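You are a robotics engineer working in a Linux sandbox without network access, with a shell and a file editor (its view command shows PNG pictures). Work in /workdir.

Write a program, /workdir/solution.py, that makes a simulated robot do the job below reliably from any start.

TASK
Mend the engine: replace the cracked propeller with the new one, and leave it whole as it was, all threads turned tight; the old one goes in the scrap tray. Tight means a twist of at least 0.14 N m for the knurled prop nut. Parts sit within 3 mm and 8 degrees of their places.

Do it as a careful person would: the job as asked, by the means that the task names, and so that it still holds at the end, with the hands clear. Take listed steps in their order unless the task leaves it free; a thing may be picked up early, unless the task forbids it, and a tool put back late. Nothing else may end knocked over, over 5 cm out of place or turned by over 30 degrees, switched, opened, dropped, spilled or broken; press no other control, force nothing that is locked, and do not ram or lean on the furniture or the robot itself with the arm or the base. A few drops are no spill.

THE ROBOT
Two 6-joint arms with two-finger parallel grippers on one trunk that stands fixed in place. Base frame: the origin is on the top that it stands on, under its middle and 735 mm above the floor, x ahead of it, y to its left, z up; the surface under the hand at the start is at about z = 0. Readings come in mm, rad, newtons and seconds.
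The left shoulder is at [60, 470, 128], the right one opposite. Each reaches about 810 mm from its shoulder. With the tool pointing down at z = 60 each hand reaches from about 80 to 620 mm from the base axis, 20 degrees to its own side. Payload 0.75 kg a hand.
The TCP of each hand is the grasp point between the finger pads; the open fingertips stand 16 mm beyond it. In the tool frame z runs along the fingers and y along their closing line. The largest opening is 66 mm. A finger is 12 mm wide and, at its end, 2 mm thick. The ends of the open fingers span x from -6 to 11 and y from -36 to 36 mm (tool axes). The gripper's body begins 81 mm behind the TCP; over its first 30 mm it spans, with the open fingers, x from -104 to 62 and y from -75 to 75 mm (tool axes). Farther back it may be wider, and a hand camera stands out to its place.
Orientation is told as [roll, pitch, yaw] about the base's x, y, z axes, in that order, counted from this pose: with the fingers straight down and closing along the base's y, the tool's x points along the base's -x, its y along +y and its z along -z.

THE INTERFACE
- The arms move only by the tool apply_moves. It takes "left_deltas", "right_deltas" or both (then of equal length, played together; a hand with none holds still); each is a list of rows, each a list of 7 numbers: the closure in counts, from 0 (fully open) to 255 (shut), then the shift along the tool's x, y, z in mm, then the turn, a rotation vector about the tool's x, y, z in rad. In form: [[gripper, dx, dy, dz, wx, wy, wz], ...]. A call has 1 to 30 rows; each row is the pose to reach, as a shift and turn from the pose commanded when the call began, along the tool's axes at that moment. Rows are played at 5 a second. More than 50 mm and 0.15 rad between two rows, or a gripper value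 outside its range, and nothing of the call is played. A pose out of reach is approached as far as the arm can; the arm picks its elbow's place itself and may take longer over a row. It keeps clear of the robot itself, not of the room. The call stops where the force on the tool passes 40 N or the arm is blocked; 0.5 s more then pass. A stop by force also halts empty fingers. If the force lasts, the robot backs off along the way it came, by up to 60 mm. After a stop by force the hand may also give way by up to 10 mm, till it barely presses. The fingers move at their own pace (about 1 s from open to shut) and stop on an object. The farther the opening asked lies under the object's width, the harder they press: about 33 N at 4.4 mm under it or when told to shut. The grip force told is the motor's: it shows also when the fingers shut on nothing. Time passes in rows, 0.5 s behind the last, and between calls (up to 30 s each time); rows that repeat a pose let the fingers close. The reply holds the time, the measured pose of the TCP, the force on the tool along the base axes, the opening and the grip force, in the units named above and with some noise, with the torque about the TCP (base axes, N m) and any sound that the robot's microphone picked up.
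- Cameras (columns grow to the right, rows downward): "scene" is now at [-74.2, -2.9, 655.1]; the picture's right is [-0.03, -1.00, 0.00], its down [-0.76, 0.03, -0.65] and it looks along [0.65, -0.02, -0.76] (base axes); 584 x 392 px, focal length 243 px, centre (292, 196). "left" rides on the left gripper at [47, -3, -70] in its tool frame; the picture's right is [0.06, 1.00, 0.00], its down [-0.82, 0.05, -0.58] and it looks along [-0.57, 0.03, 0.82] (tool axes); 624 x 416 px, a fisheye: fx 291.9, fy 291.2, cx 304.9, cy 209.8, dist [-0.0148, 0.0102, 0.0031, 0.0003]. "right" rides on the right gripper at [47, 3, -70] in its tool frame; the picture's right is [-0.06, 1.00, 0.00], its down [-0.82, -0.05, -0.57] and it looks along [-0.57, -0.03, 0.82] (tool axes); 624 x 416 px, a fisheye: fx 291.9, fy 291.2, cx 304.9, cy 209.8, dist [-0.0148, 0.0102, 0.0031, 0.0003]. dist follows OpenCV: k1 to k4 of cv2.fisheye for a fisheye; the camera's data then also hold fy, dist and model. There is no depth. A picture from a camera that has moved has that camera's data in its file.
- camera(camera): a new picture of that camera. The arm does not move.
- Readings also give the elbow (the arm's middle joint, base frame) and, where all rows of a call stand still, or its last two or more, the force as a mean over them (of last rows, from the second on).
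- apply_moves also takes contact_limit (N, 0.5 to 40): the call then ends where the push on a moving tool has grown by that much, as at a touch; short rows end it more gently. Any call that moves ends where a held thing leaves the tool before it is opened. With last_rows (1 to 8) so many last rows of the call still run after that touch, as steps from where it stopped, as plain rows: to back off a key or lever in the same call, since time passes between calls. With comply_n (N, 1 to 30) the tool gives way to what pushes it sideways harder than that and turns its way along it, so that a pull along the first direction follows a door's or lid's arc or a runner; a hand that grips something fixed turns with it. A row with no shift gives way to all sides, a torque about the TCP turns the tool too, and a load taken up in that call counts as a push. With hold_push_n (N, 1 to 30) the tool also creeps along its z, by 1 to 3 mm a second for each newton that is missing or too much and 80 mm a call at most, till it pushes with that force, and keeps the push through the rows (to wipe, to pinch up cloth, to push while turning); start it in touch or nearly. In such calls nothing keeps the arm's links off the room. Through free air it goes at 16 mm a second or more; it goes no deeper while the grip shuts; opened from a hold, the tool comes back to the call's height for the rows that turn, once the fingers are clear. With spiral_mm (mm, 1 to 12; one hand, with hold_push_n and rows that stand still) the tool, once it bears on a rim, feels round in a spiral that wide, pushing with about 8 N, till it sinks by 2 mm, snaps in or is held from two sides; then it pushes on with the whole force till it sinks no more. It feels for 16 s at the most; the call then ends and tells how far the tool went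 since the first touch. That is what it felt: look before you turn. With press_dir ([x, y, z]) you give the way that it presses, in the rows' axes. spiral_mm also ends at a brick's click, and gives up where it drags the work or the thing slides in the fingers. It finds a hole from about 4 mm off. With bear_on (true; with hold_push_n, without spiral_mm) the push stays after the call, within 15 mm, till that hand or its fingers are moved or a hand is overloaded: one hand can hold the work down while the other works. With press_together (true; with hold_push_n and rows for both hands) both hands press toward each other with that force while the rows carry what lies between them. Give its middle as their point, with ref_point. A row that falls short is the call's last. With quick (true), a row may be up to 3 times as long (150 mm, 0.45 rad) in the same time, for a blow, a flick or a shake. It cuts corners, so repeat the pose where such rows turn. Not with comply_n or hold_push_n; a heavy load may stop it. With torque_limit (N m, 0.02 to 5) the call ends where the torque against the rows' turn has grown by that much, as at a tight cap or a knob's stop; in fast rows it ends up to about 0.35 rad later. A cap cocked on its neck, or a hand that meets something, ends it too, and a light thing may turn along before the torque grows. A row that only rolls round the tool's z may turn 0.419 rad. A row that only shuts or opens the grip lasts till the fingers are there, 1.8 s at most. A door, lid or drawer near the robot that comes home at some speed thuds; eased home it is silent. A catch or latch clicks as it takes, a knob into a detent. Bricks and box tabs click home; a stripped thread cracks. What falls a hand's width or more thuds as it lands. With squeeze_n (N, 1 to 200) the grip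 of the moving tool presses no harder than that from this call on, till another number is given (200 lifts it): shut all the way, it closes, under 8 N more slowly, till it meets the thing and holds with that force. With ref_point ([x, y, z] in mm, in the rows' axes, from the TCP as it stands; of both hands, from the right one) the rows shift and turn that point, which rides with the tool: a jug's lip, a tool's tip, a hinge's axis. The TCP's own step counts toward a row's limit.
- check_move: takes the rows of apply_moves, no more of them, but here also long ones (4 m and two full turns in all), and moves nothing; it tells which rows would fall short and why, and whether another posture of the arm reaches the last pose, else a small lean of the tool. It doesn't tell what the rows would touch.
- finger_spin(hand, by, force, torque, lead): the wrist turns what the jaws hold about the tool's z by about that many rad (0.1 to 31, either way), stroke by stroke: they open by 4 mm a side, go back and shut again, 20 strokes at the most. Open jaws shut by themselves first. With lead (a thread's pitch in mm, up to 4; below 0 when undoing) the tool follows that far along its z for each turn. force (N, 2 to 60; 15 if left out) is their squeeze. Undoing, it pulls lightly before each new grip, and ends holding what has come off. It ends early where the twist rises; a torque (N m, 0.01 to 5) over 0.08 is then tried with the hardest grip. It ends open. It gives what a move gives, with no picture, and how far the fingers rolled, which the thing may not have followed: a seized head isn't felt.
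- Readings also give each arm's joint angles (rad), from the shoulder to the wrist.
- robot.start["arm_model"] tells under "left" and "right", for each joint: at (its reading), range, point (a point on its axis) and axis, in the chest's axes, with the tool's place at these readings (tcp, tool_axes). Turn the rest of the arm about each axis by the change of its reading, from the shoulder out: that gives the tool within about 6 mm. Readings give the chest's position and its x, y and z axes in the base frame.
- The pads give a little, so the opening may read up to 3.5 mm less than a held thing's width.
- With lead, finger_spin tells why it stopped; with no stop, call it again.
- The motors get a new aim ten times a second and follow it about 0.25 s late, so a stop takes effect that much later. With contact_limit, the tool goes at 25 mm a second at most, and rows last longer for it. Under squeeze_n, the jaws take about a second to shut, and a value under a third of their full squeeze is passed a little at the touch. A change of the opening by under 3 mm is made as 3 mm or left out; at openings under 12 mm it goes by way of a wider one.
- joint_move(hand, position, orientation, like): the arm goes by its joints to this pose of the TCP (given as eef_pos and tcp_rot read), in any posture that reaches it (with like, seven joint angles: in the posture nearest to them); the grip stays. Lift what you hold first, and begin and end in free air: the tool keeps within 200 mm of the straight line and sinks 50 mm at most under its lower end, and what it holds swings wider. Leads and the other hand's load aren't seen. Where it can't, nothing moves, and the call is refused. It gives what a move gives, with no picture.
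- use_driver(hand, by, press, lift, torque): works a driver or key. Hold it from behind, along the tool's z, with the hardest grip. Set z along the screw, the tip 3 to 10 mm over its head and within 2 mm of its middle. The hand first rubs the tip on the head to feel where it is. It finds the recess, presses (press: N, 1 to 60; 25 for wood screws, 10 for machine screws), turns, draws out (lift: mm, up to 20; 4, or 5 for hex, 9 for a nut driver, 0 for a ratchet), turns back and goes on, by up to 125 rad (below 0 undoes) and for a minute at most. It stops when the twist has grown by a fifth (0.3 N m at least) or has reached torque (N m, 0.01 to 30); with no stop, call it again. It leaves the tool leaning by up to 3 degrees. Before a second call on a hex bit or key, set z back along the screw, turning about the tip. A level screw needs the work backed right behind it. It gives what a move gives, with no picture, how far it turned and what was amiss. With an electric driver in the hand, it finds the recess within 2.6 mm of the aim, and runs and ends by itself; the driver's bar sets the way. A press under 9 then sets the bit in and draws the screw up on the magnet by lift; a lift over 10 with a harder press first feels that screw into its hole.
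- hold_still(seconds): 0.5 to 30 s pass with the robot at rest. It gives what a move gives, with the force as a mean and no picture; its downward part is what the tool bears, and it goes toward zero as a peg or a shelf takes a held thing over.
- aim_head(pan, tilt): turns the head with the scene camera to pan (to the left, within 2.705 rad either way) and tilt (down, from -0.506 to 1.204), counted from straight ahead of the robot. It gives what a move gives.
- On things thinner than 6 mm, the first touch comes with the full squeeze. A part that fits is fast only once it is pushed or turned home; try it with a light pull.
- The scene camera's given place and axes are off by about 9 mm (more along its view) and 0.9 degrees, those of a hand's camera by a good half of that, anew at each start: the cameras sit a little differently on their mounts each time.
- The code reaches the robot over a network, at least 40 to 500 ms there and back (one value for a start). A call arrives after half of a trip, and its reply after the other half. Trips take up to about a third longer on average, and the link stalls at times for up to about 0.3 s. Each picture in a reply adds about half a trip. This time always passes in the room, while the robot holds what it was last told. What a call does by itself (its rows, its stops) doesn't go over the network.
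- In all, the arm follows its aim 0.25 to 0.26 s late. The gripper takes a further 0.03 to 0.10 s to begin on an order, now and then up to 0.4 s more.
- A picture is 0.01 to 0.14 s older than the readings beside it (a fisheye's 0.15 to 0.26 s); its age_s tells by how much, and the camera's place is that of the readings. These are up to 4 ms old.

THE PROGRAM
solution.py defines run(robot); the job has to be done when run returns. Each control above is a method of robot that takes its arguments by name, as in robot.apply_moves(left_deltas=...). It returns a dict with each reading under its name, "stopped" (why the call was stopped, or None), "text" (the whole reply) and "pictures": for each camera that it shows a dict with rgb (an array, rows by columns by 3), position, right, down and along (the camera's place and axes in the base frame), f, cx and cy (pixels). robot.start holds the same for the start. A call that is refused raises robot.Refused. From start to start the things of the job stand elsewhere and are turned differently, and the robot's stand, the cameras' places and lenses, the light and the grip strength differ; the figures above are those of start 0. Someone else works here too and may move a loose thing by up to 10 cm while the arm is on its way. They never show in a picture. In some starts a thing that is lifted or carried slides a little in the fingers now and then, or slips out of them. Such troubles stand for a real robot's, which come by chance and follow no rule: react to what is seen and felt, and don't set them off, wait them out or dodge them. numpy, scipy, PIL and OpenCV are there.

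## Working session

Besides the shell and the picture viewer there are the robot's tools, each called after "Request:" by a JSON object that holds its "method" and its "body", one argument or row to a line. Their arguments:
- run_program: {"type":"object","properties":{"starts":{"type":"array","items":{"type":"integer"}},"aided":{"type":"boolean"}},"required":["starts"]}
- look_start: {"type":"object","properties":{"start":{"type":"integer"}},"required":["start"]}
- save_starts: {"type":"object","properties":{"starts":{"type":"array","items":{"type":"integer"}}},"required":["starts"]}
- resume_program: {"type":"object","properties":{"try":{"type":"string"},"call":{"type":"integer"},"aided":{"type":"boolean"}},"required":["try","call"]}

Start 0 reads:
clock: 0.0
left_eef_pos: [328.9, 128.5, 279.6]
left_tcp_rot: [0.012, 0.009, -0.004]
left_force: [0.0, -0.6, -0.2]
left_ft_torque: [0.01, 0.02, 0.0]
left_opening: 66.0
left_grip_force: 0.1
left_joint angles: [0.904, 0.316, 0.0, 0.969, 0.0, 1.873, 0.899]
left_elbow: [152.9, 352.2, 395.0]
right_eef_pos: [256.0, -133.4, 300.8]
right_tcp_rot: [-0.01, 0.008, 0.005]
right_force: [-0.2, -0.3, -0.8]
right_ft_torque: [0.05, -0.01, 0.0]
right_opening: 66.0
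right_grip_force: 0.1
right_joint angles: [1.042, 0.152, 0.0, 1.131, 0.003, 1.873, 1.037]
right_elbow: [113.1, -380.1, 415.8]
chest position: [0.1, -0.2, 127.9]
chest axes: [[1.0, 0.0, 0.0], [0.0, 1.0, 0.0], [0.0, 0.0, 1.0]]
head pan, tilt: [-0.035, 0.864]
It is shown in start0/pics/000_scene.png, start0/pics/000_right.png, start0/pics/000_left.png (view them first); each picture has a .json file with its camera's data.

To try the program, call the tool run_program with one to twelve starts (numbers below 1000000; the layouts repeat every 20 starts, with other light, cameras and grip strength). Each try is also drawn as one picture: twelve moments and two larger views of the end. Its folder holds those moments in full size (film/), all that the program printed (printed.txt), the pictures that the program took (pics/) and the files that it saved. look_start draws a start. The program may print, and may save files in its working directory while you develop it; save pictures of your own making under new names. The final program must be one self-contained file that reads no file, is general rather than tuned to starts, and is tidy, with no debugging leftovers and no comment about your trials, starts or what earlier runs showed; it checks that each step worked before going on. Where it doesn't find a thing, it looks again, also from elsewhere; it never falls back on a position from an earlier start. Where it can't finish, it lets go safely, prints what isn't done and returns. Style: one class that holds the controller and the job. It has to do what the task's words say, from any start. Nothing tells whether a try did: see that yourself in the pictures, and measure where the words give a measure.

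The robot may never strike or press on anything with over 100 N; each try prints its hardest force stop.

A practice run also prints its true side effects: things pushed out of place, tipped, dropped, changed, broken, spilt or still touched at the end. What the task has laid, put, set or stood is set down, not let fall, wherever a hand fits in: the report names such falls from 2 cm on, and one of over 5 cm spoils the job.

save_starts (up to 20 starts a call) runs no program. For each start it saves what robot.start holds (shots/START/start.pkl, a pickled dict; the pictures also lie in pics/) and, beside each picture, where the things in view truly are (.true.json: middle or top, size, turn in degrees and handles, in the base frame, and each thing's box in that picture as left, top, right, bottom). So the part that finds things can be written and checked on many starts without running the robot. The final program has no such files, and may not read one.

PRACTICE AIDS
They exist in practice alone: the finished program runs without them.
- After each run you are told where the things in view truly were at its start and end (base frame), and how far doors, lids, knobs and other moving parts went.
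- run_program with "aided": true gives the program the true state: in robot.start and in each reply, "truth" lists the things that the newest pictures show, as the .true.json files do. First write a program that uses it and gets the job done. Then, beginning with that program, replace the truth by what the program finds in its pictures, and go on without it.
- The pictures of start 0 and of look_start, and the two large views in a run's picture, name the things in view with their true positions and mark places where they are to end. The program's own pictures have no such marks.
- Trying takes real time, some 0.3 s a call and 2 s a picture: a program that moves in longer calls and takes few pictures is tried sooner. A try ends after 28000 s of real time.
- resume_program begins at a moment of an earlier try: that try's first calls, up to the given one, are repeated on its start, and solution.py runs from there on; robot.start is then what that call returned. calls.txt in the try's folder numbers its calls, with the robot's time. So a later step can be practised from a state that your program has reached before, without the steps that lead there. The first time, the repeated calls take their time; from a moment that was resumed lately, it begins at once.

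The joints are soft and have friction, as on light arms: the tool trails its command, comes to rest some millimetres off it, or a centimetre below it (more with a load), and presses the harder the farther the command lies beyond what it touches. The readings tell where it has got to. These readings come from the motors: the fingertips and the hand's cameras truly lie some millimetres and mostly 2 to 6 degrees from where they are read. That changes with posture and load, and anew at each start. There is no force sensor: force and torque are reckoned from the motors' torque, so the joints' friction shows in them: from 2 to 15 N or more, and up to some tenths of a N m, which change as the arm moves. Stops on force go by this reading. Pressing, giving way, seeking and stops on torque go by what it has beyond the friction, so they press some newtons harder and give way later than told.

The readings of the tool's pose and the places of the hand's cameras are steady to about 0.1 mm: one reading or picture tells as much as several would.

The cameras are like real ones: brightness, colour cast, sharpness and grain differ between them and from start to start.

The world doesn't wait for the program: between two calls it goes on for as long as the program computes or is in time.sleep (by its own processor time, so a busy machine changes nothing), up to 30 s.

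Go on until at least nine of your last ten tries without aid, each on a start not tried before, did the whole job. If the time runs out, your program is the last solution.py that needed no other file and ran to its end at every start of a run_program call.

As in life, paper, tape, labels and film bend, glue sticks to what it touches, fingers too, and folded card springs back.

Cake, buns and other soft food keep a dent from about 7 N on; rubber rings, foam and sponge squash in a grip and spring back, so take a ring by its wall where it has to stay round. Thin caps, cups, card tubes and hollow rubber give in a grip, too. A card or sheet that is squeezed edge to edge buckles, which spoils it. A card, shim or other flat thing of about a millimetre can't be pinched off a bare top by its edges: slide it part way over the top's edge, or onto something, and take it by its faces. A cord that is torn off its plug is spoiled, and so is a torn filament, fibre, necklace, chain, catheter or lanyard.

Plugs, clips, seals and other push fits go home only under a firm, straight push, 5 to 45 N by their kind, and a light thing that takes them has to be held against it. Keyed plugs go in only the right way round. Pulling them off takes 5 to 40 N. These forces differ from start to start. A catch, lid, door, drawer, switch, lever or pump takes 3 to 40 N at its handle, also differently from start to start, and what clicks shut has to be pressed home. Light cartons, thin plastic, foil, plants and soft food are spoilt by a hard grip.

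```bash
cd /workdir; ls -laR . | head -50; cat start0/pics/*.json; nproc; free -g; python3 -V
```

```text
.:
total 16
drwxr-xr-x  4 agent agent 4096 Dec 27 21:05 .
drwxr-xr-x 22 root  root  4096 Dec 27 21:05 ..
drwxr-xr-x  2 agent agent 4096 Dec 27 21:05 pics
drwxr-xr-x  3 agent agent 4096 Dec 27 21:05 start0

./pics:
total 8
drwxr-xr-x 2 agent agent 4096 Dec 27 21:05 .
drwxr-xr-x 4 agent agent 4096 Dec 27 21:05 ..

./start0:
total 12
drwxr-xr-x 3 agent agent 4096 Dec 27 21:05 .
drwxr-xr-x 4 agent agent 4096 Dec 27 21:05 ..
drwxr-xr-x 2 agent agent 4096 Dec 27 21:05 pics

./start0/pics:
total 1072
drwxr-xr-x 2 agent agent   4096 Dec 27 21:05 .
drwxr-xr-x 3 agent agent   4096 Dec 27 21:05 ..
-rw-r--r-- 1 agent agent    271 Jan  1  1970 000_left.json
-rw-r--r-- 1 agent agent 383257 Jan  1  1970 000_left.png
-rw-r--r-- 1 agent agent    274 Jan  1  1970 000_right.json
-rw-r--r-- 1 agent agent 343460 Jan  1  1970 000_right.png
-rw-r--r-- 1 agent agent    195 Jan  1  1970 000_scene.json
-rw-r--r-- 1 agent agent 346830 Jan  1  1970 000_scene.png
{"position": [282.4, 124.8, 350.3], "right": [-0.0567, 0.9983, 0.0138], "down": [0.8223, 0.0388, 0.5678], "along": [0.5663, 0.0436, -0.8231], "f": 291.9, "cx": 304.9, "cy": 209.8, "fy": 291.2, "dist": [-0.0148, 0.0102, 0.0031, 0.0003], "model": "fisheye", "age_s": 0.158}{"position": [208.9, -130.7, 370.4], "right": [0.0524, 0.9986, -0.0106], "down": [0.8226, -0.0372, 0.5675], "along": [0.5663, -0.0384, -0.8234], "f": 291.9, "cx": 304.9, "cy": 209.8, "fy": 291.2, "dist": [-0.0148, 0.0102, 0.0031, 0.0003], "model": "fisheye", "age_s": 0.187}{"position": [-74.2, -2.9, 655.1], "right": [-0.0349, -0.9994, 0.0], "down": [-0.7598, 0.0265, -0.6496], "along": [0.6492, -0.0226, -0.7603], "f": 242.8, "cx": 292.0, "cy": 196.0, "age_s": 0.021}2
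               total        used        free      shared  buff/cache   available
Mem:               3           0           3           0           0           3
Swap:              0           0           0
Python 3.13.15
```

View /workdir/start0/pics/000_scene.png

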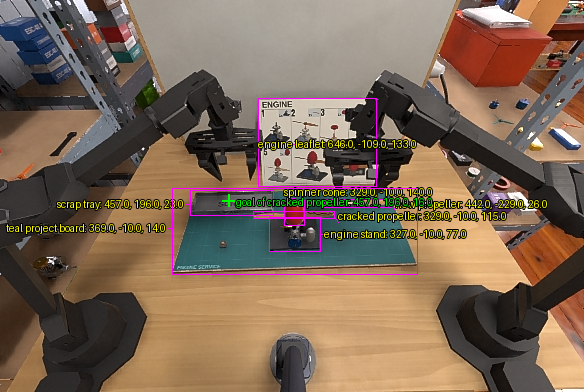

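View /workdir/start0/pics/000_right.png

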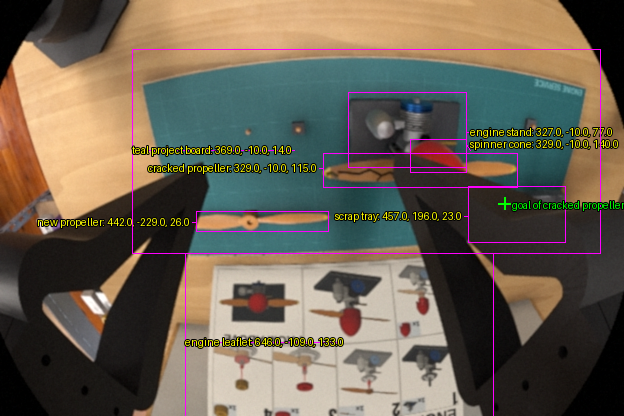

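View /workdir/start0/pics/000_left.png

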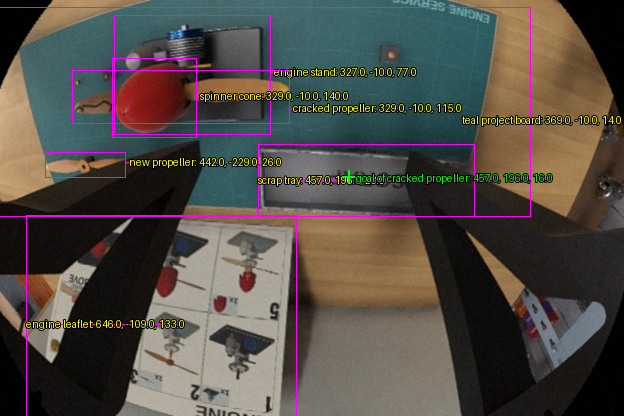

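Request:
{"method": "save_starts", "body": {
  "starts": [0,1,2,3,4,5,6,7,8,9,10,11,12,13,14,15,16,17,18,19]
}}

```text
shots/0: start.pkl, pics/000_scene.true.json, pics/000_right.true.json, pics/000_left.true.json
shots/1: start.pkl, pics/000_scene.true.json, pics/000_right.true.json, pics/000_left.true.json
shots/2: start.pkl, pics/000_scene.true.json, pics/000_right.true.json, pics/000_left.true.json
shots/3: start.pkl, pics/000_scene.true.json, pics/000_right.true.json, pics/000_left.true.json
shots/4: start.pkl, pics/000_scene.true.json, pics/000_right.true.json, pics/000_left.true.json
shots/5: start.pkl, pics/000_scene.true.json, pics/000_right.true.json, pics/000_left.true.json
shots/6: start.pkl, pics/000_scene.true.json, pics/000_right.true.json, pics/000_left.true.json
shots/7: start.pkl, pics/000_scene.true.json, pics/000_right.true.json, pics/000_left.true.json
shots/8: start.pkl, pics/000_scene.true.json, pics/000_right.true.json, pics/000_left.true.json
shots/9: start.pkl, pics/000_scene.true.json, pics/000_right.true.json, pics/000_left.true.json
shots/10: start.pkl, pics/000_scene.true.json, pics/000_right.true.json, pics/000_left.true.json
shots/11: start.pkl, pics/000_scene.true.json, pics/000_right.true.json, pics/000_left.true.json
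shots/12: start.pkl, pics/000_scene.true.json, pics/000_right.true.json, pics/000_left.true.json
shots/13: start.pkl, pics/000_scene.true.json, pics/000_right.true.json, pics/000_left.true.json
shots/14: start.pkl, pics/000_scene.true.json, pics/000_right.true.json, pics/000_left.true.json
shots/15: start.pkl, pics/000_scene.true.json, pics/000_right.true.json, pics/000_left.true.json
shots/16: start.pkl, pics/000_scene.true.json, pics/000_right.true.json, pics/000_left.true.json
shots/17: start.pkl, pics/000_scene.true.json, pics/000_right.true.json, pics/000_left.true.json
shots/18: start.pkl, pics/000_scene.true.json, pics/000_right.true.json, pics/000_left.true.json
shots/19: start.pkl, pics/000_scene.true.json, pics/000_right.true.json, pics/000_left.true.json
```

Request:
{"method": "look_start", "body": {
  "start": 1
}}

```text
clock: 0.0
left_eef_pos: [279.5, 69.9, 279.5]
left_tcp_rot: [0.014, 0.007, -0.005]
left_force: [0.5, 0.4, -0.4]
left_ft_torque: [-0.02, -0.01, -0.01]
left_opening: 66.0
left_grip_force: 0.1
left_joint angles: [1.068, 0.424, 0.0, 0.799, 0.0, 1.934, 1.063]
left_elbow: [145.0, 313.9, 377.1]
right_eef_pos: [314.0, -161.3, 280.3]
right_tcp_rot: [-0.01, 0.009, 0.007]
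right_force: [0.3, -0.3, -0.8]
right_ft_torque: [-0.01, 0.0, -0.05]
right_opening: 66.0
right_grip_force: 0.0
right_joint angles: [0.881, 0.171, 0.0, 1.176, 0.002, 1.808, 0.874]
right_elbow: [130.0, -385.2, 413.0]
chest position: [-0.1, 0.1, 127.8]
chest axes: [[1.0, 0.0, 0.0], [0.0, 1.0, 0.0], [0.0, 0.0, 1.0]]
head pan, tilt: [-0.082, 0.967]
pictures: runs/002_start1/pics/000_scene.png, runs/002_start1/pics/000_right.png, runs/002_start1/pics/000_left.png
```

```bash
cd /workdir; cat shots/0/pics/000_scene.true.json; echo; cat shots/0/pics/000_left.true.json; echo; python3 -c "
import pickle
d=pickle.load(open('shots/0/start.pkl','rb'))
for k,v in d.items():
    if k=='pictures':
        for c,p in v.items(): print(c,{a:(b if a!='rgb' else b.shape) for a,b in p.items()})
    else: print(k,repr(v))
"; python3 -c "import cv2,scipy,numpy;print(cv2.__version__,scipy.__version__,numpy.__version__)"; pip list 2>/dev/null
```

```text
{"time_s": 0.0, "things": [{"name": "engine stand", "centre": [327.0, -10.0, 77.0], "size": [150.0, 114.0, 130.0], "yaw": -89.0, "tilt": 0, "foot_top_z": [12.0, 142.0], "box": [269, 217, 320, 251]}, {"name": "new propeller", "centre": [442.0, -229.0, 26.0], "size": [228.0, 25.0, 12.0], "yaw": -89.0, "tilt": 0, "foot_top_z": [20.0, 32.0], "box": [324, 199, 391, 207]}, {"name": "spinner cone", "centre": [329.0, -10.0, 140.0], "size": [56.0, 56.0, 67.0], "yaw": -89.0, "tilt": 0, "foot_top_z": [106.0, 173.0], "box": [284, 200, 304, 225]}, {"name": "cracked propeller", "centre": [329.0, -10.0, 115.0], "size": [228.0, 25.0, 12.0], "yaw": -89.0, "tilt": 0, "foot_top_z": [109.0, 121.0], "box": [253, 211, 334, 218]}, {"name": "scrap tray", "top": [457.0, 196.0, 16.0], "size": [264.0, 79.0], "yaw": -89.0}, {"name": "scrap tray", "centre": [457.0, 196.0, 23.0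], "size": [270.0, 85.0, 22.0], "yaw": -89.0, "tilt": 0, "foot_top_z": [12.0, 34.0], "box": [190, 190, 273, 215]}, {"name": "teal project board", "centre": [369.0, -10.0, 14.0], "size": [700.0, 300.0, 27.0], "yaw": -89.0, "tilt": 0, "foot_top_z": [0.0, 27.0], "box": [172, 188, 417, 274]}, {"name": "engine leaflet", "centre": [646.0, -109.0, 133.0], "size": [420.0, 193.0, 265.0], "yaw": -90.0, "tilt": 0, "foot_top_z": [0.0, 265.0], "box": [258, 98, 376, 186]}]}
{"time_s": 0.0, "things": [{"name": "engine stand", "centre": [327.0, -10.0, 77.0], "size": [150.0, 114.0, 130.0], "yaw": -89.0, "tilt": 0, "foot_top_z": [12.0, 142.0], "box": [114, 15, 270, 134]}, {"name": "new propeller", "centre": [442.0, -229.0, 26.0], "size": [228.0, 25.0, 12.0], "yaw": -89.0, "tilt": 0, "foot_top_z": [20.0, 32.0], "box": [45, 152, 125, 177]}, {"name": "spinner cone", "centre": [329.0, -10.0, 140.0], "size": [56.0, 56.0, 67.0], "yaw": -89.0, "tilt": 0, "foot_top_z": [106.0, 173.0], "box": [112, 58, 196, 137]}, {"name": "cracked propeller", "centre": [329.0, -10.0, 115.0], "size": [228.0, 25.0, 12.0], "yaw": -89.0, "tilt": 0, "foot_top_z": [109.0, 121.0], "box": [72, 70, 289, 123]}, {"name": "scrap tray", "top": [457.0, 196.0, 16.0], "size": [264.0, 79.0], "yaw": -89.0}, {"name": "scrap tray", "centre": [457.0, 196.0, 23.0], "size": [270.0, 85.0, 22.0], "yaw": -89.0, "tilt": 0, "foot_top_z": [12.0, 34.0], "box": [258, 144, 474, 216]}, {"name": "teal project board", "centre": [369.0, -10.0, 14.0], "size": [700.0, 300.0, 27.0], "yaw": -89.0, "tilt": 0, "foot_top_z": [0.0, 27.0], "box": [-8, 7, 530, 216]}, {"name": "engine leaflet", "centre": [646.0, -109.0, 133.0], "size": [420.0, 193.0, 265.0], "yaw": -90.0, "tilt": 0, "foot_top_z": [0.0, 265.0], "box": [26, 215, 296, 435]}]}
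stopped None
text 'clock: 0.0\nleft_eef_pos: [328.9, 128.5, 279.6]\nleft_tcp_rot: [0.012, 0.009, -0.004]\nleft_force: [0.0, -0.6, -0.2]\nleft_ft_torque: [0.01, 0.02, 0.0]\nleft_opening: 66.0\nleft_grip_force: 0.1\nleft_joint angles: [0.904, 0.316, 0.0, 0.969, 0.0, 1.873, 0.899]\nleft_elbow: [152.9, 352.2, 395.0]\nright_eef_pos: [256.0, -133.4, 300.8]\nright_tcp_rot: [-0.01, 0.008, 0.005]\nright_force: [-0.2, -0.3, -0.8]\nright_ft_torque: [0.05, -0.01, 0.0]\nright_opening: 66.0\nright_grip_force: 0.1\nright_joint angles: [1.042, 0.152, 0.0, 1.131, 0.003, 1.873, 1.037]\nright_elbow: [113.1, -380.1, 415.8]\nchest position: [0.1, -0.2, 127.9]\nchest axes: [[1.0, 0.0, 0.0], [0.0, 1.0, 0.0], [0.0, 0.0, 1.0]]\nhead pan, tilt: [-0.035, 0.864]'
clock 0.0
left_eef_pos [328.9, 128.5, 279.6]
left_tcp_rot [0.012, 0.009, -0.004]
left_force [0.0, -0.6, -0.2]
left_ft_torque [0.01, 0.02, 0.0]
left_opening 66.0
left_grip_force 0.1
left_joint angles [0.904, 0.316, 0.0, 0.969, 0.0, 1.873, 0.899]
left_elbow [152.9, 352.2, 395.0]
right_eef_pos [256.0, -133.4, 300.8]
right_tcp_rot [-0.01, 0.008, 0.005]
right_force [-0.2, -0.3, -0.8]
right_ft_torque [0.05, -0.01, 0.0]
right_opening 66.0
right_grip_force 0.1
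right_joint angles [1.042, 0.152, 0.0, 1.131, 0.003, 1.873, 1.037]
right_elbow [113.1, -380.1, 415.8]
chest position [0.1, -0.2, 127.9]
chest axes [[1.0, 0.0, 0.0], [0.0, 1.0, 0.0], [0.0, 0.0, 1.0]]
head pan, tilt [-0.035, 0.864]
scene {'position': array([-74.2,  -2.9, 655.1]), 'right': array([-0.0349, -0.9994,  0.    ]), 'down': array([-0.7598,  0.0265, -0.6496]), 'along': array([ 0.6492, -0.0226, -0.7603]), 'f': 242.8, 'cx': 292.0, 'cy': 196.0, 'age_s': 0.021, 'rgb': (392, 584, 3)}
right {'position': array([ 208.9, -130.7,  370.4]), 'right': array([ 0.0524,  0.9986, -0.0106]), 'down': array([ 0.8226, -0.0372,  0.5675]), 'along': array([ 0.5663, -0.0384, -0.8234]), 'f': 291.9, 'cx': 304.9, 'cy': 209.8, 'fy': 291.2, 'dist': array([-0.0148,  0.0102,  0.0031,  0.0003]), 'model': 'fisheye', 'age_s': 0.187, 'rgb': (416, 624, 3)}
left {'position': array([282.4, 124.8, 350.3]), 'right': array([-0.0567,  0.9983,  0.0138]), 'down': array([0.8223, 0.0388, 0.5678]), 'along': array([ 0.5663,  0.0436, -0.8231]), 'f': 291.9, 'cx': 304.9, 'cy': 209.8, 'fy': 291.2, 'dist': array([-0.0148,  0.0102,  0.0031,  0.0003]), 'model': 'fisheye', 'age_s': 0.158, 'rgb': (416, 624, 3)}
arm_model {'left': {'at': [0.90391, 0.3166, 0.00017, 0.96779, -0.00035, 1.87274, 0.89884], 'range': [[-3.05433, 3.05433], [-1.81514, 1.22173], [0.0, 0.0], [0.03491, 3.10669], [-3.05433, 3.05433], [-1.8326, 2.19911], [-3.05433, 3.05433]], 'point': [[60.0, 470.0, -48.0], [60.0, 470.0, 0.0], [60.0, 470.0, 0.0], [152.8, 352.1, 266.6], [271.5, 201.4, 323.1], [330.8, 126.0, 351.3], [329.8, 127.3, 246.6]], 'axis': [[0.0, 0.0, -1.0], [0.7858, 0.6185, 0.0], [0.0, 0.0, 0.0], [0.7858, 0.6185, 0.0], [-0.5934, 0.7538, -0.2824], [0.7857, 0.6186, 0.0004], [0.0093, -0.0125, 0.9999]], 'slides': [False, False, False, False, False, False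, False], 'tcp': [329.0, 128.5, 151.6], 'tool_axes': [[-1.0, 0.0041, 0.0086], [0.0042, 0.9999, 0.0124], [-0.0085, 0.0125, -0.9999]]}, 'right': {'at': [1.04231, 0.15237, 0.0, 1.13097, 0.00279, 1.87256, 1.03638], 'range': [[-3.05433, 3.05433], [-1.81514, 1.22173], [0.0, 0.0], [0.03491, 3.10669], [-3.05433, 3.05433], [-1.8326, 2.19911], [-3.05433, 3.05433]], 'point': [[60.0, -470.0, -48.0], [60.0, -470.0, 0.0], [60.0, -470.0, 0.0], [112.6, -379.9, 287.5], [209.3, -214.2, 344.2], [257.7, -131.4, 372.6], [256.7, -132.5, 267.8]], 'axis': [[0.0, 0.0, 1.0], [-0.8636, 0.5042, 0.0], [0.0, 0.0, 0.0], [-0.8636, 0.5042, 0.0], [0.4835, 0.8282, 0.2835], [-0.864, 0.5035, 0.0027], [-0.0096, -0.011, -0.9999]], 'slides': [False, False, False, False, False, False, False], 'tcp': [255.8, -133.6, 172.8], 'tool_axes': [[-0.9999, -0.006, 0.0088], [-0.0061, 0.9999, -0.0109], [-0.0088, -0.011, -0.9999]]}}
4.12.0 1.16.1 2.3.5
```

View /workdir/runs/002_start1/pics/000_scene.png

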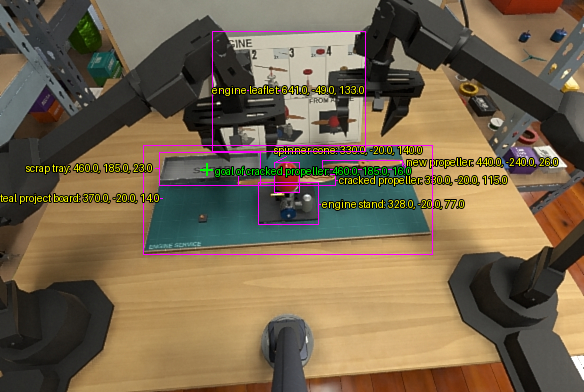

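```bash
cd /workdir; cat > dev_list.py <<'E'
import json,pickle,numpy as np,cv2
for s in range(20):
    th={}
    for c in ['scene','left','right']:
        for t in json.load(open(f'shots/{s}/pics/000_{c}.true.json'))['things']:
            if 'centre' in t: th[t['name']]=t
    print(s,' | '.join(f"{k.split()[0][:4]+k.split()[-1][:4]} {[int(x) for x in v['centre']]} {int(v['yaw'])}" for k,v in sorted(th.items())))
ims=[cv2.imread(f'shots/{s}/pics/000_scene.png') for s in range(20)]
ims=[cv2.resize(i[60:320,100:500],None,fx=1,fy=1) for i in ims]
cv2.imwrite('/tmp/m.png',np.vstack([np.hstack(ims[i*4:i*4+4]) for i in range(5)]))
E
python3 dev_list.py
```

```text
0 cracprop [329, -10, 115] -89 | engileaf [646, -109, 133] -90 | engistan [327, -10, 77] -89 | newprop [442, -229, 26] -89 | scratray [457, 196, 23] -89 | spincone [329, -10, 140] -89 | tealboar [369, -10, 14] -89
1 cracprop [330, -20, 115] -90 | engileaf [641, -49, 133] -89 | engistan [328, -20, 77] -90 | newprop [440, -240, 26] -90 | scratray [460, 185, 23] -90 | spincone [330, -20, 140] -90 | tealboar [370, -20, 14] -90
2 cracprop [330, -70, 115] -90 | engileaf [644, -190, 133] -89 | engistan [328, -70, 77] -90 | newprop [440, -290, 26] -90 | scratray [460, 135, 23] -90 | spincone [330, -70, 140] -90 | tealboar [370, -70, 14] -90
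3 cracprop [334, -56, 115] -89 | engileaf [643, -70, 133] -90 | engistan [332, -56, 77] -89 | newprop [448, -274, 26] -89 | scratray [460, 151, 23] -89 | spincone [334, -56, 140] -89 | tealboar [374, -55, 14] -89
4 cracprop [330, -20, 115] -90 | engileaf [643, -20, 133] -90 | engistan [328, -20, 77] -90 | newprop [440, -240, 26] -90 | scratray [460, 185, 23] -90 | spincone [330, -20, 140] -90 | tealboar [370, -20, 14] -90
5 cracprop [330, -20, 115] -90 | engileaf [639, -38, 133] -91 | engistan [328, -20, 77] -90 | newprop [440, -240, 26] -90 | scratray [460, 185, 23] -90 | spincone [330, -20, 140] -90 | tealboar [370, -20, 14] -90
6 cracprop [330, -20, 115] -90 | engileaf [643, -20, 133] -90 | engistan [328, -20, 77] -90 | newprop [440, -240, 26] -90 | scratray [460, 185, 23] -90 | spincone [330, -20, 140] -90 | tealboar [370, -20, 14] -90
7 cracprop [330, -19, 115] -91 | engileaf [643, -20, 133] -90 | engistan [328, -19, 77] -91 | newprop [437, -241, 26] -91 | scratray [464, 184, 23] -91 | spincone [330, -19, 140] -91 | tealboar [370, -20, 14] -91
8 cracprop [331, -30, 115] -89 | engileaf [643, -10, 133] -91 | engistan [329, -30, 77] -89 | newprop [445, -248, 26] -89 | scratray [456, 177, 23] -89 | spincone [331, -30, 140] -89 | tealboar [371, -29, 14] -89
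9 cracprop [331, -20, 115] -89 | engileaf [643, -20, 133] -90 | engistan [329, -20, 77] -89 | newprop [445, -238, 26] -89 | scratray [457, 187, 23] -89 | spincone [331, -20, 140] -89 | tealboar [371, -20, 14] -89
10 cracprop [330, -20, 115] -90 | engileaf [638, -37, 133] -91 | engistan [328, -20, 77] -90 | newprop [440, -240, 26] -90 | scratray [460, 185, 23] -90 | spincone [330, -20, 140] -90 | tealboar [370, -20, 14] -90
11 cracprop [330, -70, 115] -90 | engileaf [638, -63, 133] -91 | engistan [328, -70, 77] -90 | newprop [440, -290, 26] -90 | scratray [460, 135, 23] -90 | spincone [330, -70, 140] -90 | tealboar [370, -70, 14] -90
12 carbarm [491, 635, 218] 4 | cracprop [284, -81, 115] -89 | dronprop [360, 664, 219] 1 | engileaf [593, -70, 133] -90 | engistan [282, -81, 77] -89 | newprop [397, -300, 26] -89 | scratray [412, 125, 23] -89 | spincone [284, -81, 140] -89 | tealboar [324, -81, 14] -89
13 cracprop [330, -20, 115] -90 | engileaf [641, -10, 133] -89 | engistan [328, -20, 77] -90 | newprop [440, -240, 26] -90 | scratray [460, 185, 23] -90 | spincone [330, -20, 140] -90 | tealboar [370, -20, 14] -90
14 cracprop [330, -20, 115] -90 | engileaf [635, -2, 133] -90 | engistan [328, -20, 77] -90 | newprop [440, -240, 26] -90 | scratray [460, 185, 23] -90 | spincone [330, -20, 140] -90 | tealboar [370, -20, 14] -90
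15 cracprop [330, -70, 115] -90 | engileaf [640, -34, 133] -92 | engistan [328, -70, 77] -90 | newprop [440, -290, 26] -90 | scratray [460, 135, 23] -90 | spincone [330, -70, 140] -90 | tealboar [370, -70, 14] -90
16 cracprop [330, -20, 115] -90 | engileaf [640, -28, 133] -92 | engistan [328, -20, 77] -90 | newprop [440, -240, 26] -90 | scratray [460, 185, 23] -90 | spincone [330, -20, 140] -90 | tealboar [370, -20, 14] -90
17 cracprop [330, -70, 115] -90 | engileaf [634, -71, 133] -90 | engistan [328, -70, 77] -90 | newprop [440, -290, 26] -90 | scratray [460, 135, 23] -90 | spincone [330, -70, 140] -90 | tealboar [370, -70, 14] -90
18 cracprop [330, -20, 115] -90 | engileaf [643, -20, 133] -90 | engistan [328, -20, 77] -90 | newprop [440, -240, 26] -90 | scratray [460, 185, 23] -90 | spincone [330, -20, 140] -90 | tealboar [370, -20, 14] -90
19 cracprop [330, -20, 115] -90 | engileaf [643, -20, 133] -90 | engistan [328, -20, 77] -90 | newprop [440, -240, 26] -90 | scratray [460, 185, 23] -90 | spincone [330, -20, 140] -90 | tealboar [370, -20, 14] -90
```

View /tmp/m.png

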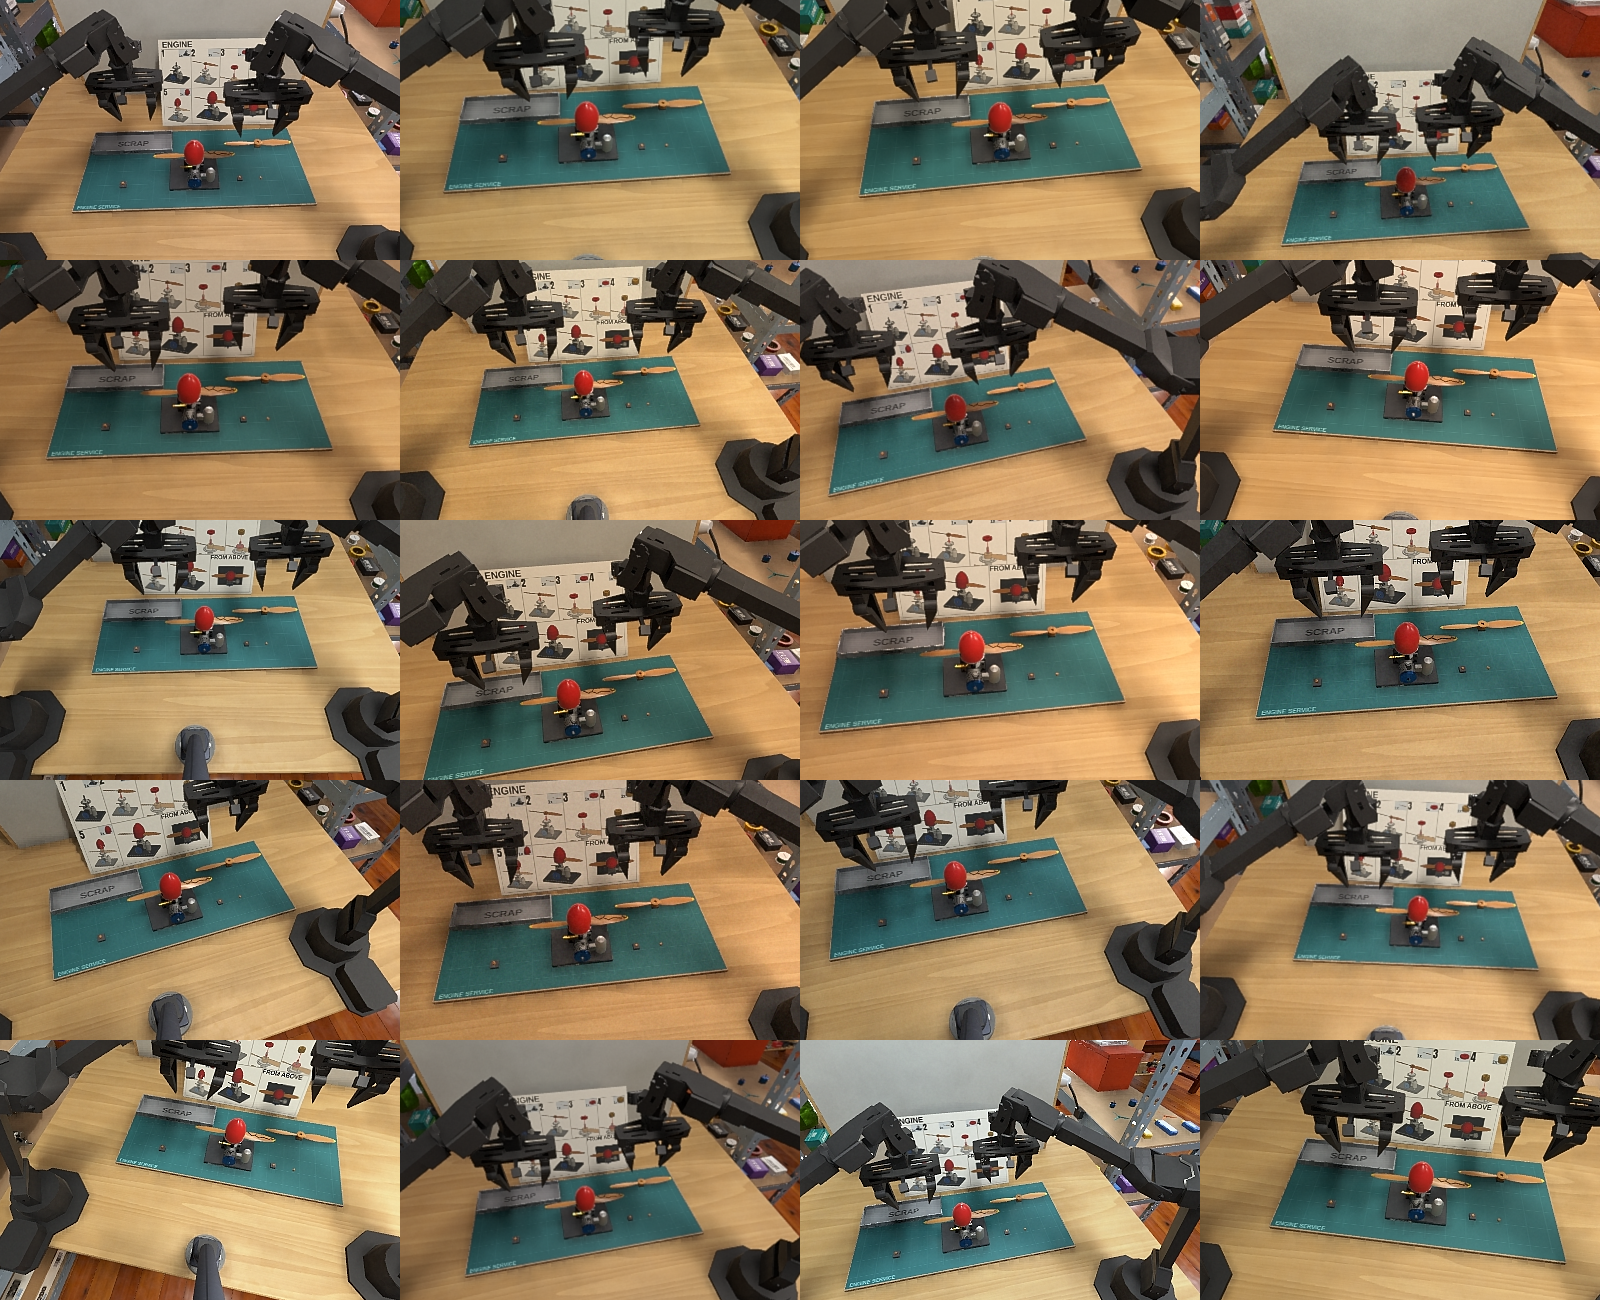

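```bash
cd /workdir; python3 -c "
import cv2,numpy as np
ims=[cv2.rotate(cv2.imread(f'shots/{s}/pics/000_{c}.png'),cv2.ROTATE_180) for s,c in [(0,'right'),(1,'left'),(4,'right'),(8,'left'),(12,'left'),(16,'right')]]
cv2.imwrite('/tmp/m.png',np.vstack([np.hstack(ims[i*2:i*2+2]) for i in range(3)]))
"
```

```text
(no output)
```

View /tmp/m.png

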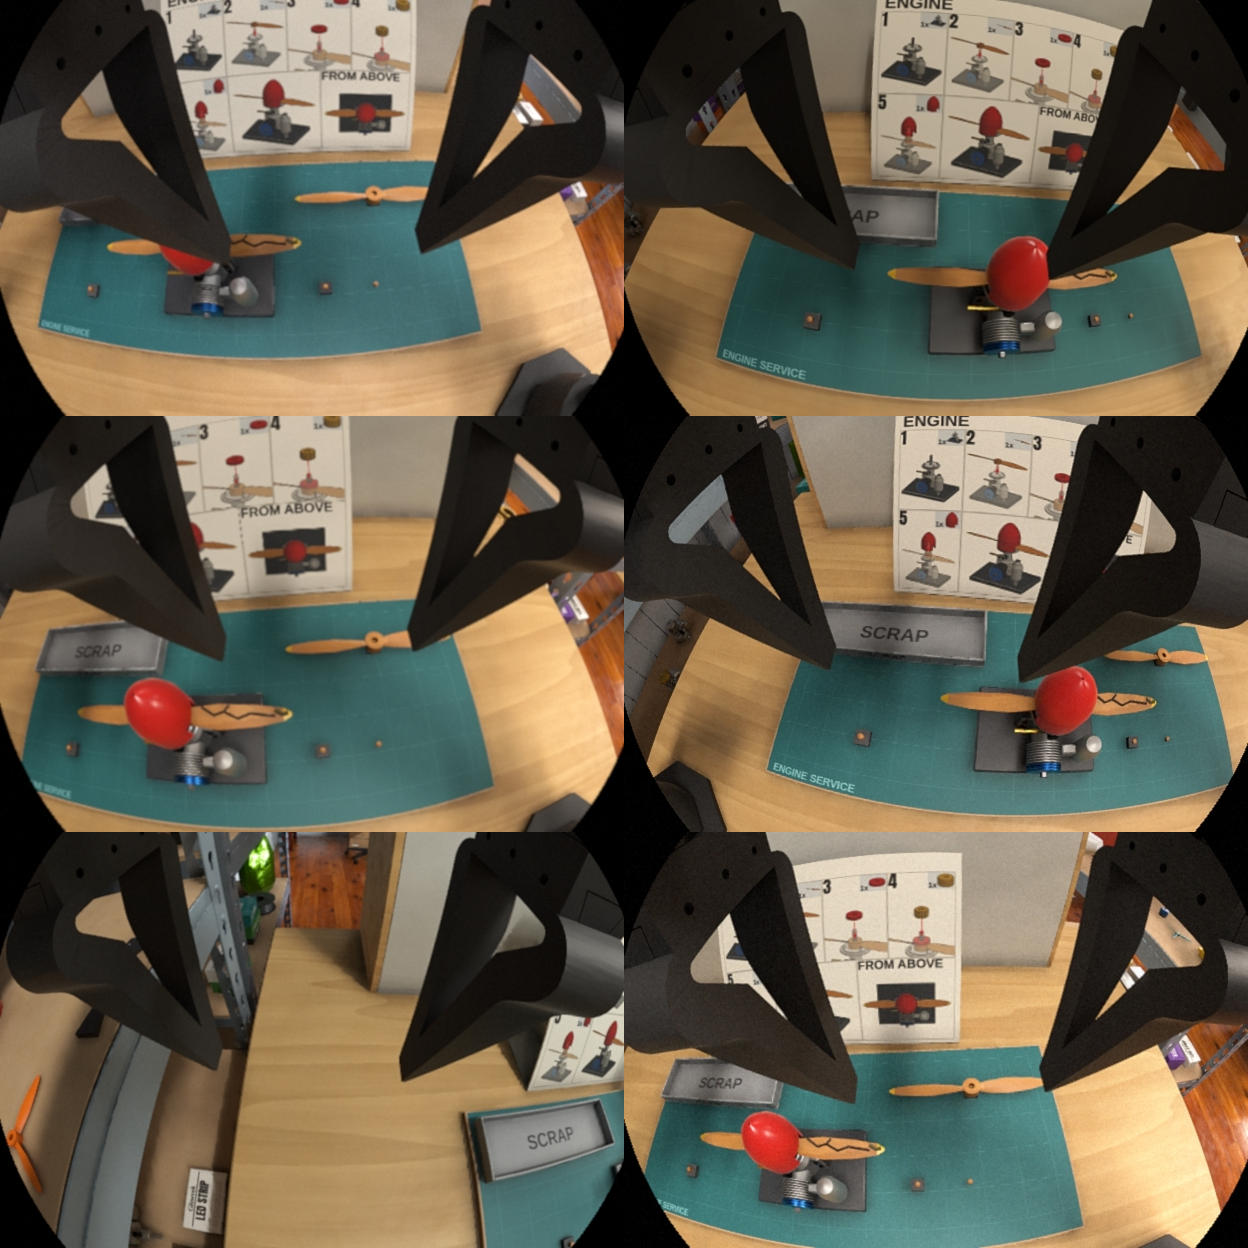

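```bash
cd /workdir; cat > solution.py <<'E'
import numpy as np, pickle, os, sys
from scipy.spatial.transform import Rotation as Rot
R0=np.diag([-1.,1,-1])
def Rof(rpy): return Rot.from_euler('xyz',rpy).as_matrix()@R0
class C:
    def __init__(s,robot):
        s.r=robot; s.last=robot.start
        s.cmd={h:(np.array(s.last[h+'_eef_pos']),Rof(s.last[h+'_tcp_rot'])) for h in('left','right')}
        s.g={'left':0,'right':0}
        s.log=[]
    def move(s,h,p,rpy,step=30,**k):
        p0,Ra=s.cmd[h]; Rb=Rof(rpy); p=np.array(p,float)
        d=Ra.T@(p-p0); w=Rot.from_matrix(Ra.T@Rb).as_rotvec()
        n=int(max(1,np.ceil(np.linalg.norm(d)/step),np.ceil(np.linalg.norm(w)/0.12)))
        rows=[[s.g[h],*(d*(i+1)/n),*(w*(i+1)/n)] for i in range(n)]
        rows=[[float(x) for x in r] for r in rows]
        o=s.r.apply_moves(**{h+'_deltas':rows},**k); s.last=o
        s.cmd[h]=(p,Rb)
        print('MOVE',h,p,rpy,'->',o[h+'_eef_pos'],o[h+'_tcp_rot'],o[h+'_force'],o['stopped'],list(o['pictures']))
        return o
    def pic(s,c):
        o=s.r.camera(camera=c); s.log.append(o); return o
def run(robot):
    print(os.getcwd(), os.listdir('.'), os.path.exists('/workdir/dev_list.py'), sys.version)
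    print(robot.start.get('truth'))
    c=C(robot)
    o=c.move('left',[300,280,280],[0,0,0]); print(o['text']); print(o.keys())
    o=c.move('right',[440,-160,250],[0,-0.7,0]); o=c.pic('right'); print(o['text']); print(o.keys())
    c.move('right',[500,-30,260],[0,-0.7,0]); c.pic('right')
    c.move('right',[500,-190,260],[0,-0.7,0]); c.pic('right')
    c.move('right',[440,-229,100],[0,0,0]); c.pic('right')
    c.move('right',[300,-200,100],[0,0,0]); c.pic('right')
    c.move('right',[300,-200,220],[0,0,0]);
    c.move('right',[329,-10,220],[0,0,0]); c.pic('right')
    c.move('right',[260,-10,220],[0,0,0]);
    c.move('right',[260,-10,160],[0,-0.5,0]); c.pic('right')
    c.move('left',[290,220,90],[0,0,0]); c.pic('left')
    c.pic('scene')
    pickle.dump(c.log,open('log.pkl','wb'))
E
```

```text
(no output)
```

Request:
{"method": "run_program", "body": {
  "starts": [0],
  "aided": true
}}

```text
start 0: the program ran to its end; ended at 23 s after 20 calls; force stops 0; side effects: none; picture: runs/003_start0/film.png
truly, at the start (base frame, mm): engine stand middle [327.0, -10.0, 77.0], turned -89.0 degrees; new propeller middle [442.0, -229.0, 26.0], turned -89.0 degrees; spinner cone middle [329.0, -10.0, 140.0], turned -89.0 degrees; cracked propeller middle [329.0, -10.0, 115.0], turned -89.0 degrees; scrap tray top [457.0, 196.0, 16.0], turned -89.0 degrees; scrap tray middle [457.0, 196.0, 23.0], turned -89.0 degrees; teal project board middle [369.0, -10.0, 14.0], turned -89.0 degrees; engine leaflet middle [646.0, -109.0, 133.0], turned -90.0 degrees
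truly, at the end (base frame, mm): engine stand middle [327.0, -10.0, 77.0], turned -89.0 degrees; new propeller middle [442.0, -229.0, 26.0], turned -89.0 degrees; spinner cone middle [329.0, -10.0, 140.0], turned -89.0 degrees; cracked propeller middle [329.0, -10.0, 115.0], turned -89.0 degrees; scrap tray top [457.0, 196.0, 16.0], turned -89.0 degrees; teal project board middle [369.0, -10.0, 14.0], turned -89.0 degrees; scrap tray middle [457.0, 196.0, 23.0], turned -89.0 degrees; engine leaflet middle [646.0, -109.0, 133.0], turned -90.0 degrees
] [0, 0, 0] -> [300.5, 278.9, 279.1] [0.005, 0.009, 0.002] [5.8, -4.8, 3.7] None []
clock: 1.8
left_eef_pos: [300.5, 278.9, 279.1]
left_tcp_rot: [0.005, 0.009, 0.002]
left_force: [5.8, -4.8, 3.7]
left_ft_torque: [0.1, 0.2, 0.0]
left_opening: 66.0
left_grip_force: 0.0
left_joint angles: [0.67, -0.154, 0.0, 1.574, 0.002, 1.733, 0.672]
left_elbow: [69.9, 462.0, 433.9]
right_eef_pos: [256.0, -133.4, 300.8]
right_tcp_rot: [-0.01, 0.008, 0.005]
right_force: [0.8, 2.1, 1.1]
right_ft_torque: [-0.16, 0.07, 0.02]
right_opening: 66.0
right_grip_force: 0.0
right_joint angles: [1.042, 0.152, 0.0, 1.131, 0.003, 1.873, 1.037]
right_elbow: [113.1, -380.1, 415.8]
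left joints allow a turn about the tool's z of: [3.665, -2.269]
chest position: [0.1, -0.2, 127.9]
chest axes: [[1.0, 0.0, 0.0], [0.0, 1.0, 0.0], [0.0, 0.0, 1.0]]
head pan, tilt: [-0.035, 0.864]
dict_keys(['stopped', 'text', 'clock', 'left_eef_pos', 'left_tcp_rot', 'left_force', 'left_ft_torque', 'left_opening', 'left_grip_force', 'left_joint angles', 'left_elbow', 'right_eef_pos', 'right_tcp_rot', 'right_force', 'right_ft_torque', 'right_opening', 'right_grip_force', 'right_joint angles', 'right_elbow', "left joints allow a turn about the tool's z of", 'chest position', 'chest axes', 'head pan, tilt', 'truth', 'pictures'])
MOVE right [ 440. -160.  250.] [0, -0.7, 0] -> [438.6, -159.4, 250.6] [0.014, -0.693, -0.01] [0.8, 0.9, 3.3] None []
taken
dict_keys(['stopped', 'text', 'taken', 'truth', 'pictures'])
MOVE right [500. -30. 260.] [0, -0.7, 0] -> [498.6, -37.3, 262.4] [0.003, -0.697, -0.005] [-3.4, -5.6, -2.1] None []
MOVE right [ 500. -190.  260.] [0, -0.7, 0] -> [497.6, -194.9, 252.1] [-0.005, -0.682, -0.003] [6.3, 6.1, 1.9] None []
MOVE right [ 440. -229.  100.] [0, 0, 0] -> [438.6, -230.6, 103.9] [0.009, -0.009, 0.002] [-0.1, -1.0, 1.2] None []
MOVE right [ 300. -200.  100.] [0, 0, 0] -> [296.7, -206.0, 97.1] [-0.005, 0.012, 0.004] [4.7, 5.3, -0.3] None []
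MOVE right [ 300. -200.  220.] [0, 0, 0] -> [295.8, -206.8, 212.7] [-0.008, 0.016, 0.003] [1.0, 0.6, -3.3] None []
MOVE right [329. -10. 220.] [0, 0, 0] -> [325.1, -17.8, 220.3] [-0.002, 0.003, 0.007] [-6.3, -11.0, -4.0] None []
MOVE right [260. -10. 220.] [0, 0, 0] -> [253.4, -14.3, 209.8] [-0.019, 0.009, 0.009] [6.5, 13.0, 5.0] None []
MOVE right [260. -10. 160.] [0, -0.5, 0] -> [255.8, -14.4, 150.7] [-0.025, -0.488, 0.016] [2.8, 10.4, 1.3] None []
MOVE left [290. 220.  90.] [0, 0, 0] -> [290.0, 217.2, 93.0] [-0.009, -0.005, 0.0] [1.3, -0.1, 3.5] None []
```

```bash
cd /workdir; ls -R runs/003_start0; head -c 1500 runs/003_start0/printed.txt; cat runs/003_start0/calls.txt | cut -c1-200; cat > mont.py <<'E'
import sys,cv2,numpy as np,glob
def mont(files,cols=2,scale=1.0,rot=True,out='/tmp/m.png',crop=None):
    ims=[]
    for f in files:
        im=cv2.imread(f) if isinstance(f,str) else f
        if isinstance(f,str) and rot and ('left' in f or 'right' in f): im=cv2.rotate(im,cv2.ROTATE_180)
        if crop: im=im[crop[1]:crop[3],crop[0]:crop[2]]
        im=cv2.resize(im,None,fx=scale,fy=scale,interpolation=cv2.INTER_CUBIC if scale>1 else cv2.INTER_AREA)
        if isinstance(f,str): cv2.putText(im,f.split('/')[-1][:-4],(3,14),0,0.5,(0,255,255),1)
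        ims.append(im)
    H=max(i.shape[0] for i in ims);W=max(i.shape[1] for i in ims)
    ims=[cv2.copyMakeBorder(i,0,H-i.shape[0],0,W-i.shape[1],0) for i in ims]
    while len(ims)%cols: ims.append(ims[0]*0)
    cv2.imwrite(out,np.vstack([np.hstack(ims[i:i+cols]) for i in range(0,len(ims),cols)]))
if __name__=='__main__':
    import argparse
    a=argparse.ArgumentParser();a.add_argument('f',nargs='+');a.add_argument('-c',type=int,default=2);a.add_argument('-s',type=float,default=1);a.add_argument('-n',action='store_true');a.add_argument('-o',default='/tmp/m.png');a.add_argument('-x',type=int,nargs=4)
    a=a.parse_args();mont(a.f,a.c,a.s,not a.n,a.o,a.x)
E
python3 mont.py $(ls runs/003_start0/pics/*.png | grep -v 000_ | head -8)
```

```text
runs/003_start0:
calls.txt
film
film.png
log.pkl
pics
printed.txt
solution.py

runs/003_start0/film:
00_0s.png
01_0s.png
02_6s.png
03_6s.png
04_13s.png
05_13s.png
06_18s.png
07_18s.png
08_23s.png
09_23s.png
10_23s.png
11_23s.png

runs/003_start0/pics:
000_left.json
000_left.png
000_right.json
000_right.png
000_scene.json
000_scene.png
003_right.json
003_right.png
006_right.json
006_right.png
008_right.json
008_right.png
010_right.json
010_right.png
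013_right.json
013_right.png
016_right.json
016_right.png
020_right.json
020_right.png
022_left.json
022_left.png
023_scene.json
023_scene.png
/workdir/runs/003_start0 ['.link', 'solution.py', 'printed.txt', 'pics'] True 3.13.15 (main, Aug  5 2026, 12:25:43) [GCC 15.3.0]
[{'name': 'engine stand', 'centre': [327.0, -10.0, 77.0], 'size': [150.0, 114.0, 130.0], 'yaw': -89.0, 'tilt': 0, 'foot_top_z': [12.0, 142.0]}, {'name': 'new propeller', 'centre': [442.0, -229.0, 26.0], 'size': [228.0, 25.0, 12.0], 'yaw': -89.0, 'tilt': 0, 'foot_top_z': [20.0, 32.0]}, {'name': 'spinner cone', 'centre': [329.0, -10.0, 140.0], 'size': [56.0, 56.0, 67.0], 'yaw': -89.0, 'tilt': 0, 'foot_top_z': [106.0, 173.0]}, {'name': 'cracked propeller', 'centre': [329.0, -10.0, 115.0], 'size': [228.0, 25.0, 12.0], 'yaw': -89.0, 'tilt': 0, 'foot_top_z': [109.0, 121.0]}, {'name': 'scrap tray', 'top': [457.0, 196.0, 16.0], 'size': [264.0, 79.0], 'yaw': -89.0}, {'name': 'scrap tray', 'centre': [457.0, 196.0, 23.0], 'size': [270.0, 85.0, 22.0], 'yaw': -89.0, 'tilt': 0, 'foot_top_z': [12.0, 34.0]}, {'name': 'teal project board', 'centre': [369.0, -10.0, 14.0], 'size': [700.0, 300.0, 27.0], 'yaw': -89.0, 'tilt': 0, 'foot_top_z': [0.0, 27.0]}, {'name': 'engine leaflet', 'centre': [646.0, -109.0, 133.0], 'size': [420.0, 193.0, 265.0], 'yaw': -90.0, 'tilt': 0, 'foot_top_z': [0.0, 265.0]}]
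MOVE left [300. 280. 280.] [0, 0, 0] -> [300.5, 278.9, 279.1] [0.005, 0.009, 0.002] [5.8, -4.8, 3.7] None []
clock: 1.8
left_eef_pos: [300.5, 278.9, 279.1]
left_tcp_rot: [0.005, 0.009, 0.002]
left_force: [5.8, -4.8, 3.7]
left_ft_torque: [0.1, 0.2, 0.0]
left_opening: 66.0
lef1 1.8 s apply_moves
2 3.9 s apply_moves
3 4.1 s camera
4 6.2 s apply_moves
5 6.3 s camera
6 8.6 s apply_moves
7 8.8 s camera
8 10.7 s apply_moves
9 10.9 s camera
10 12.7 s apply_moves
11 12.9 s camera
12 14.5 s apply_moves
13 16.6 s apply_moves
14 16.8 s camera
15 18.1 s apply_moves
16 19.8 s apply_moves
17 20.0 s camera
18 22.2 s apply_moves
19 22.4 s camera
20 22.7 s camera
```

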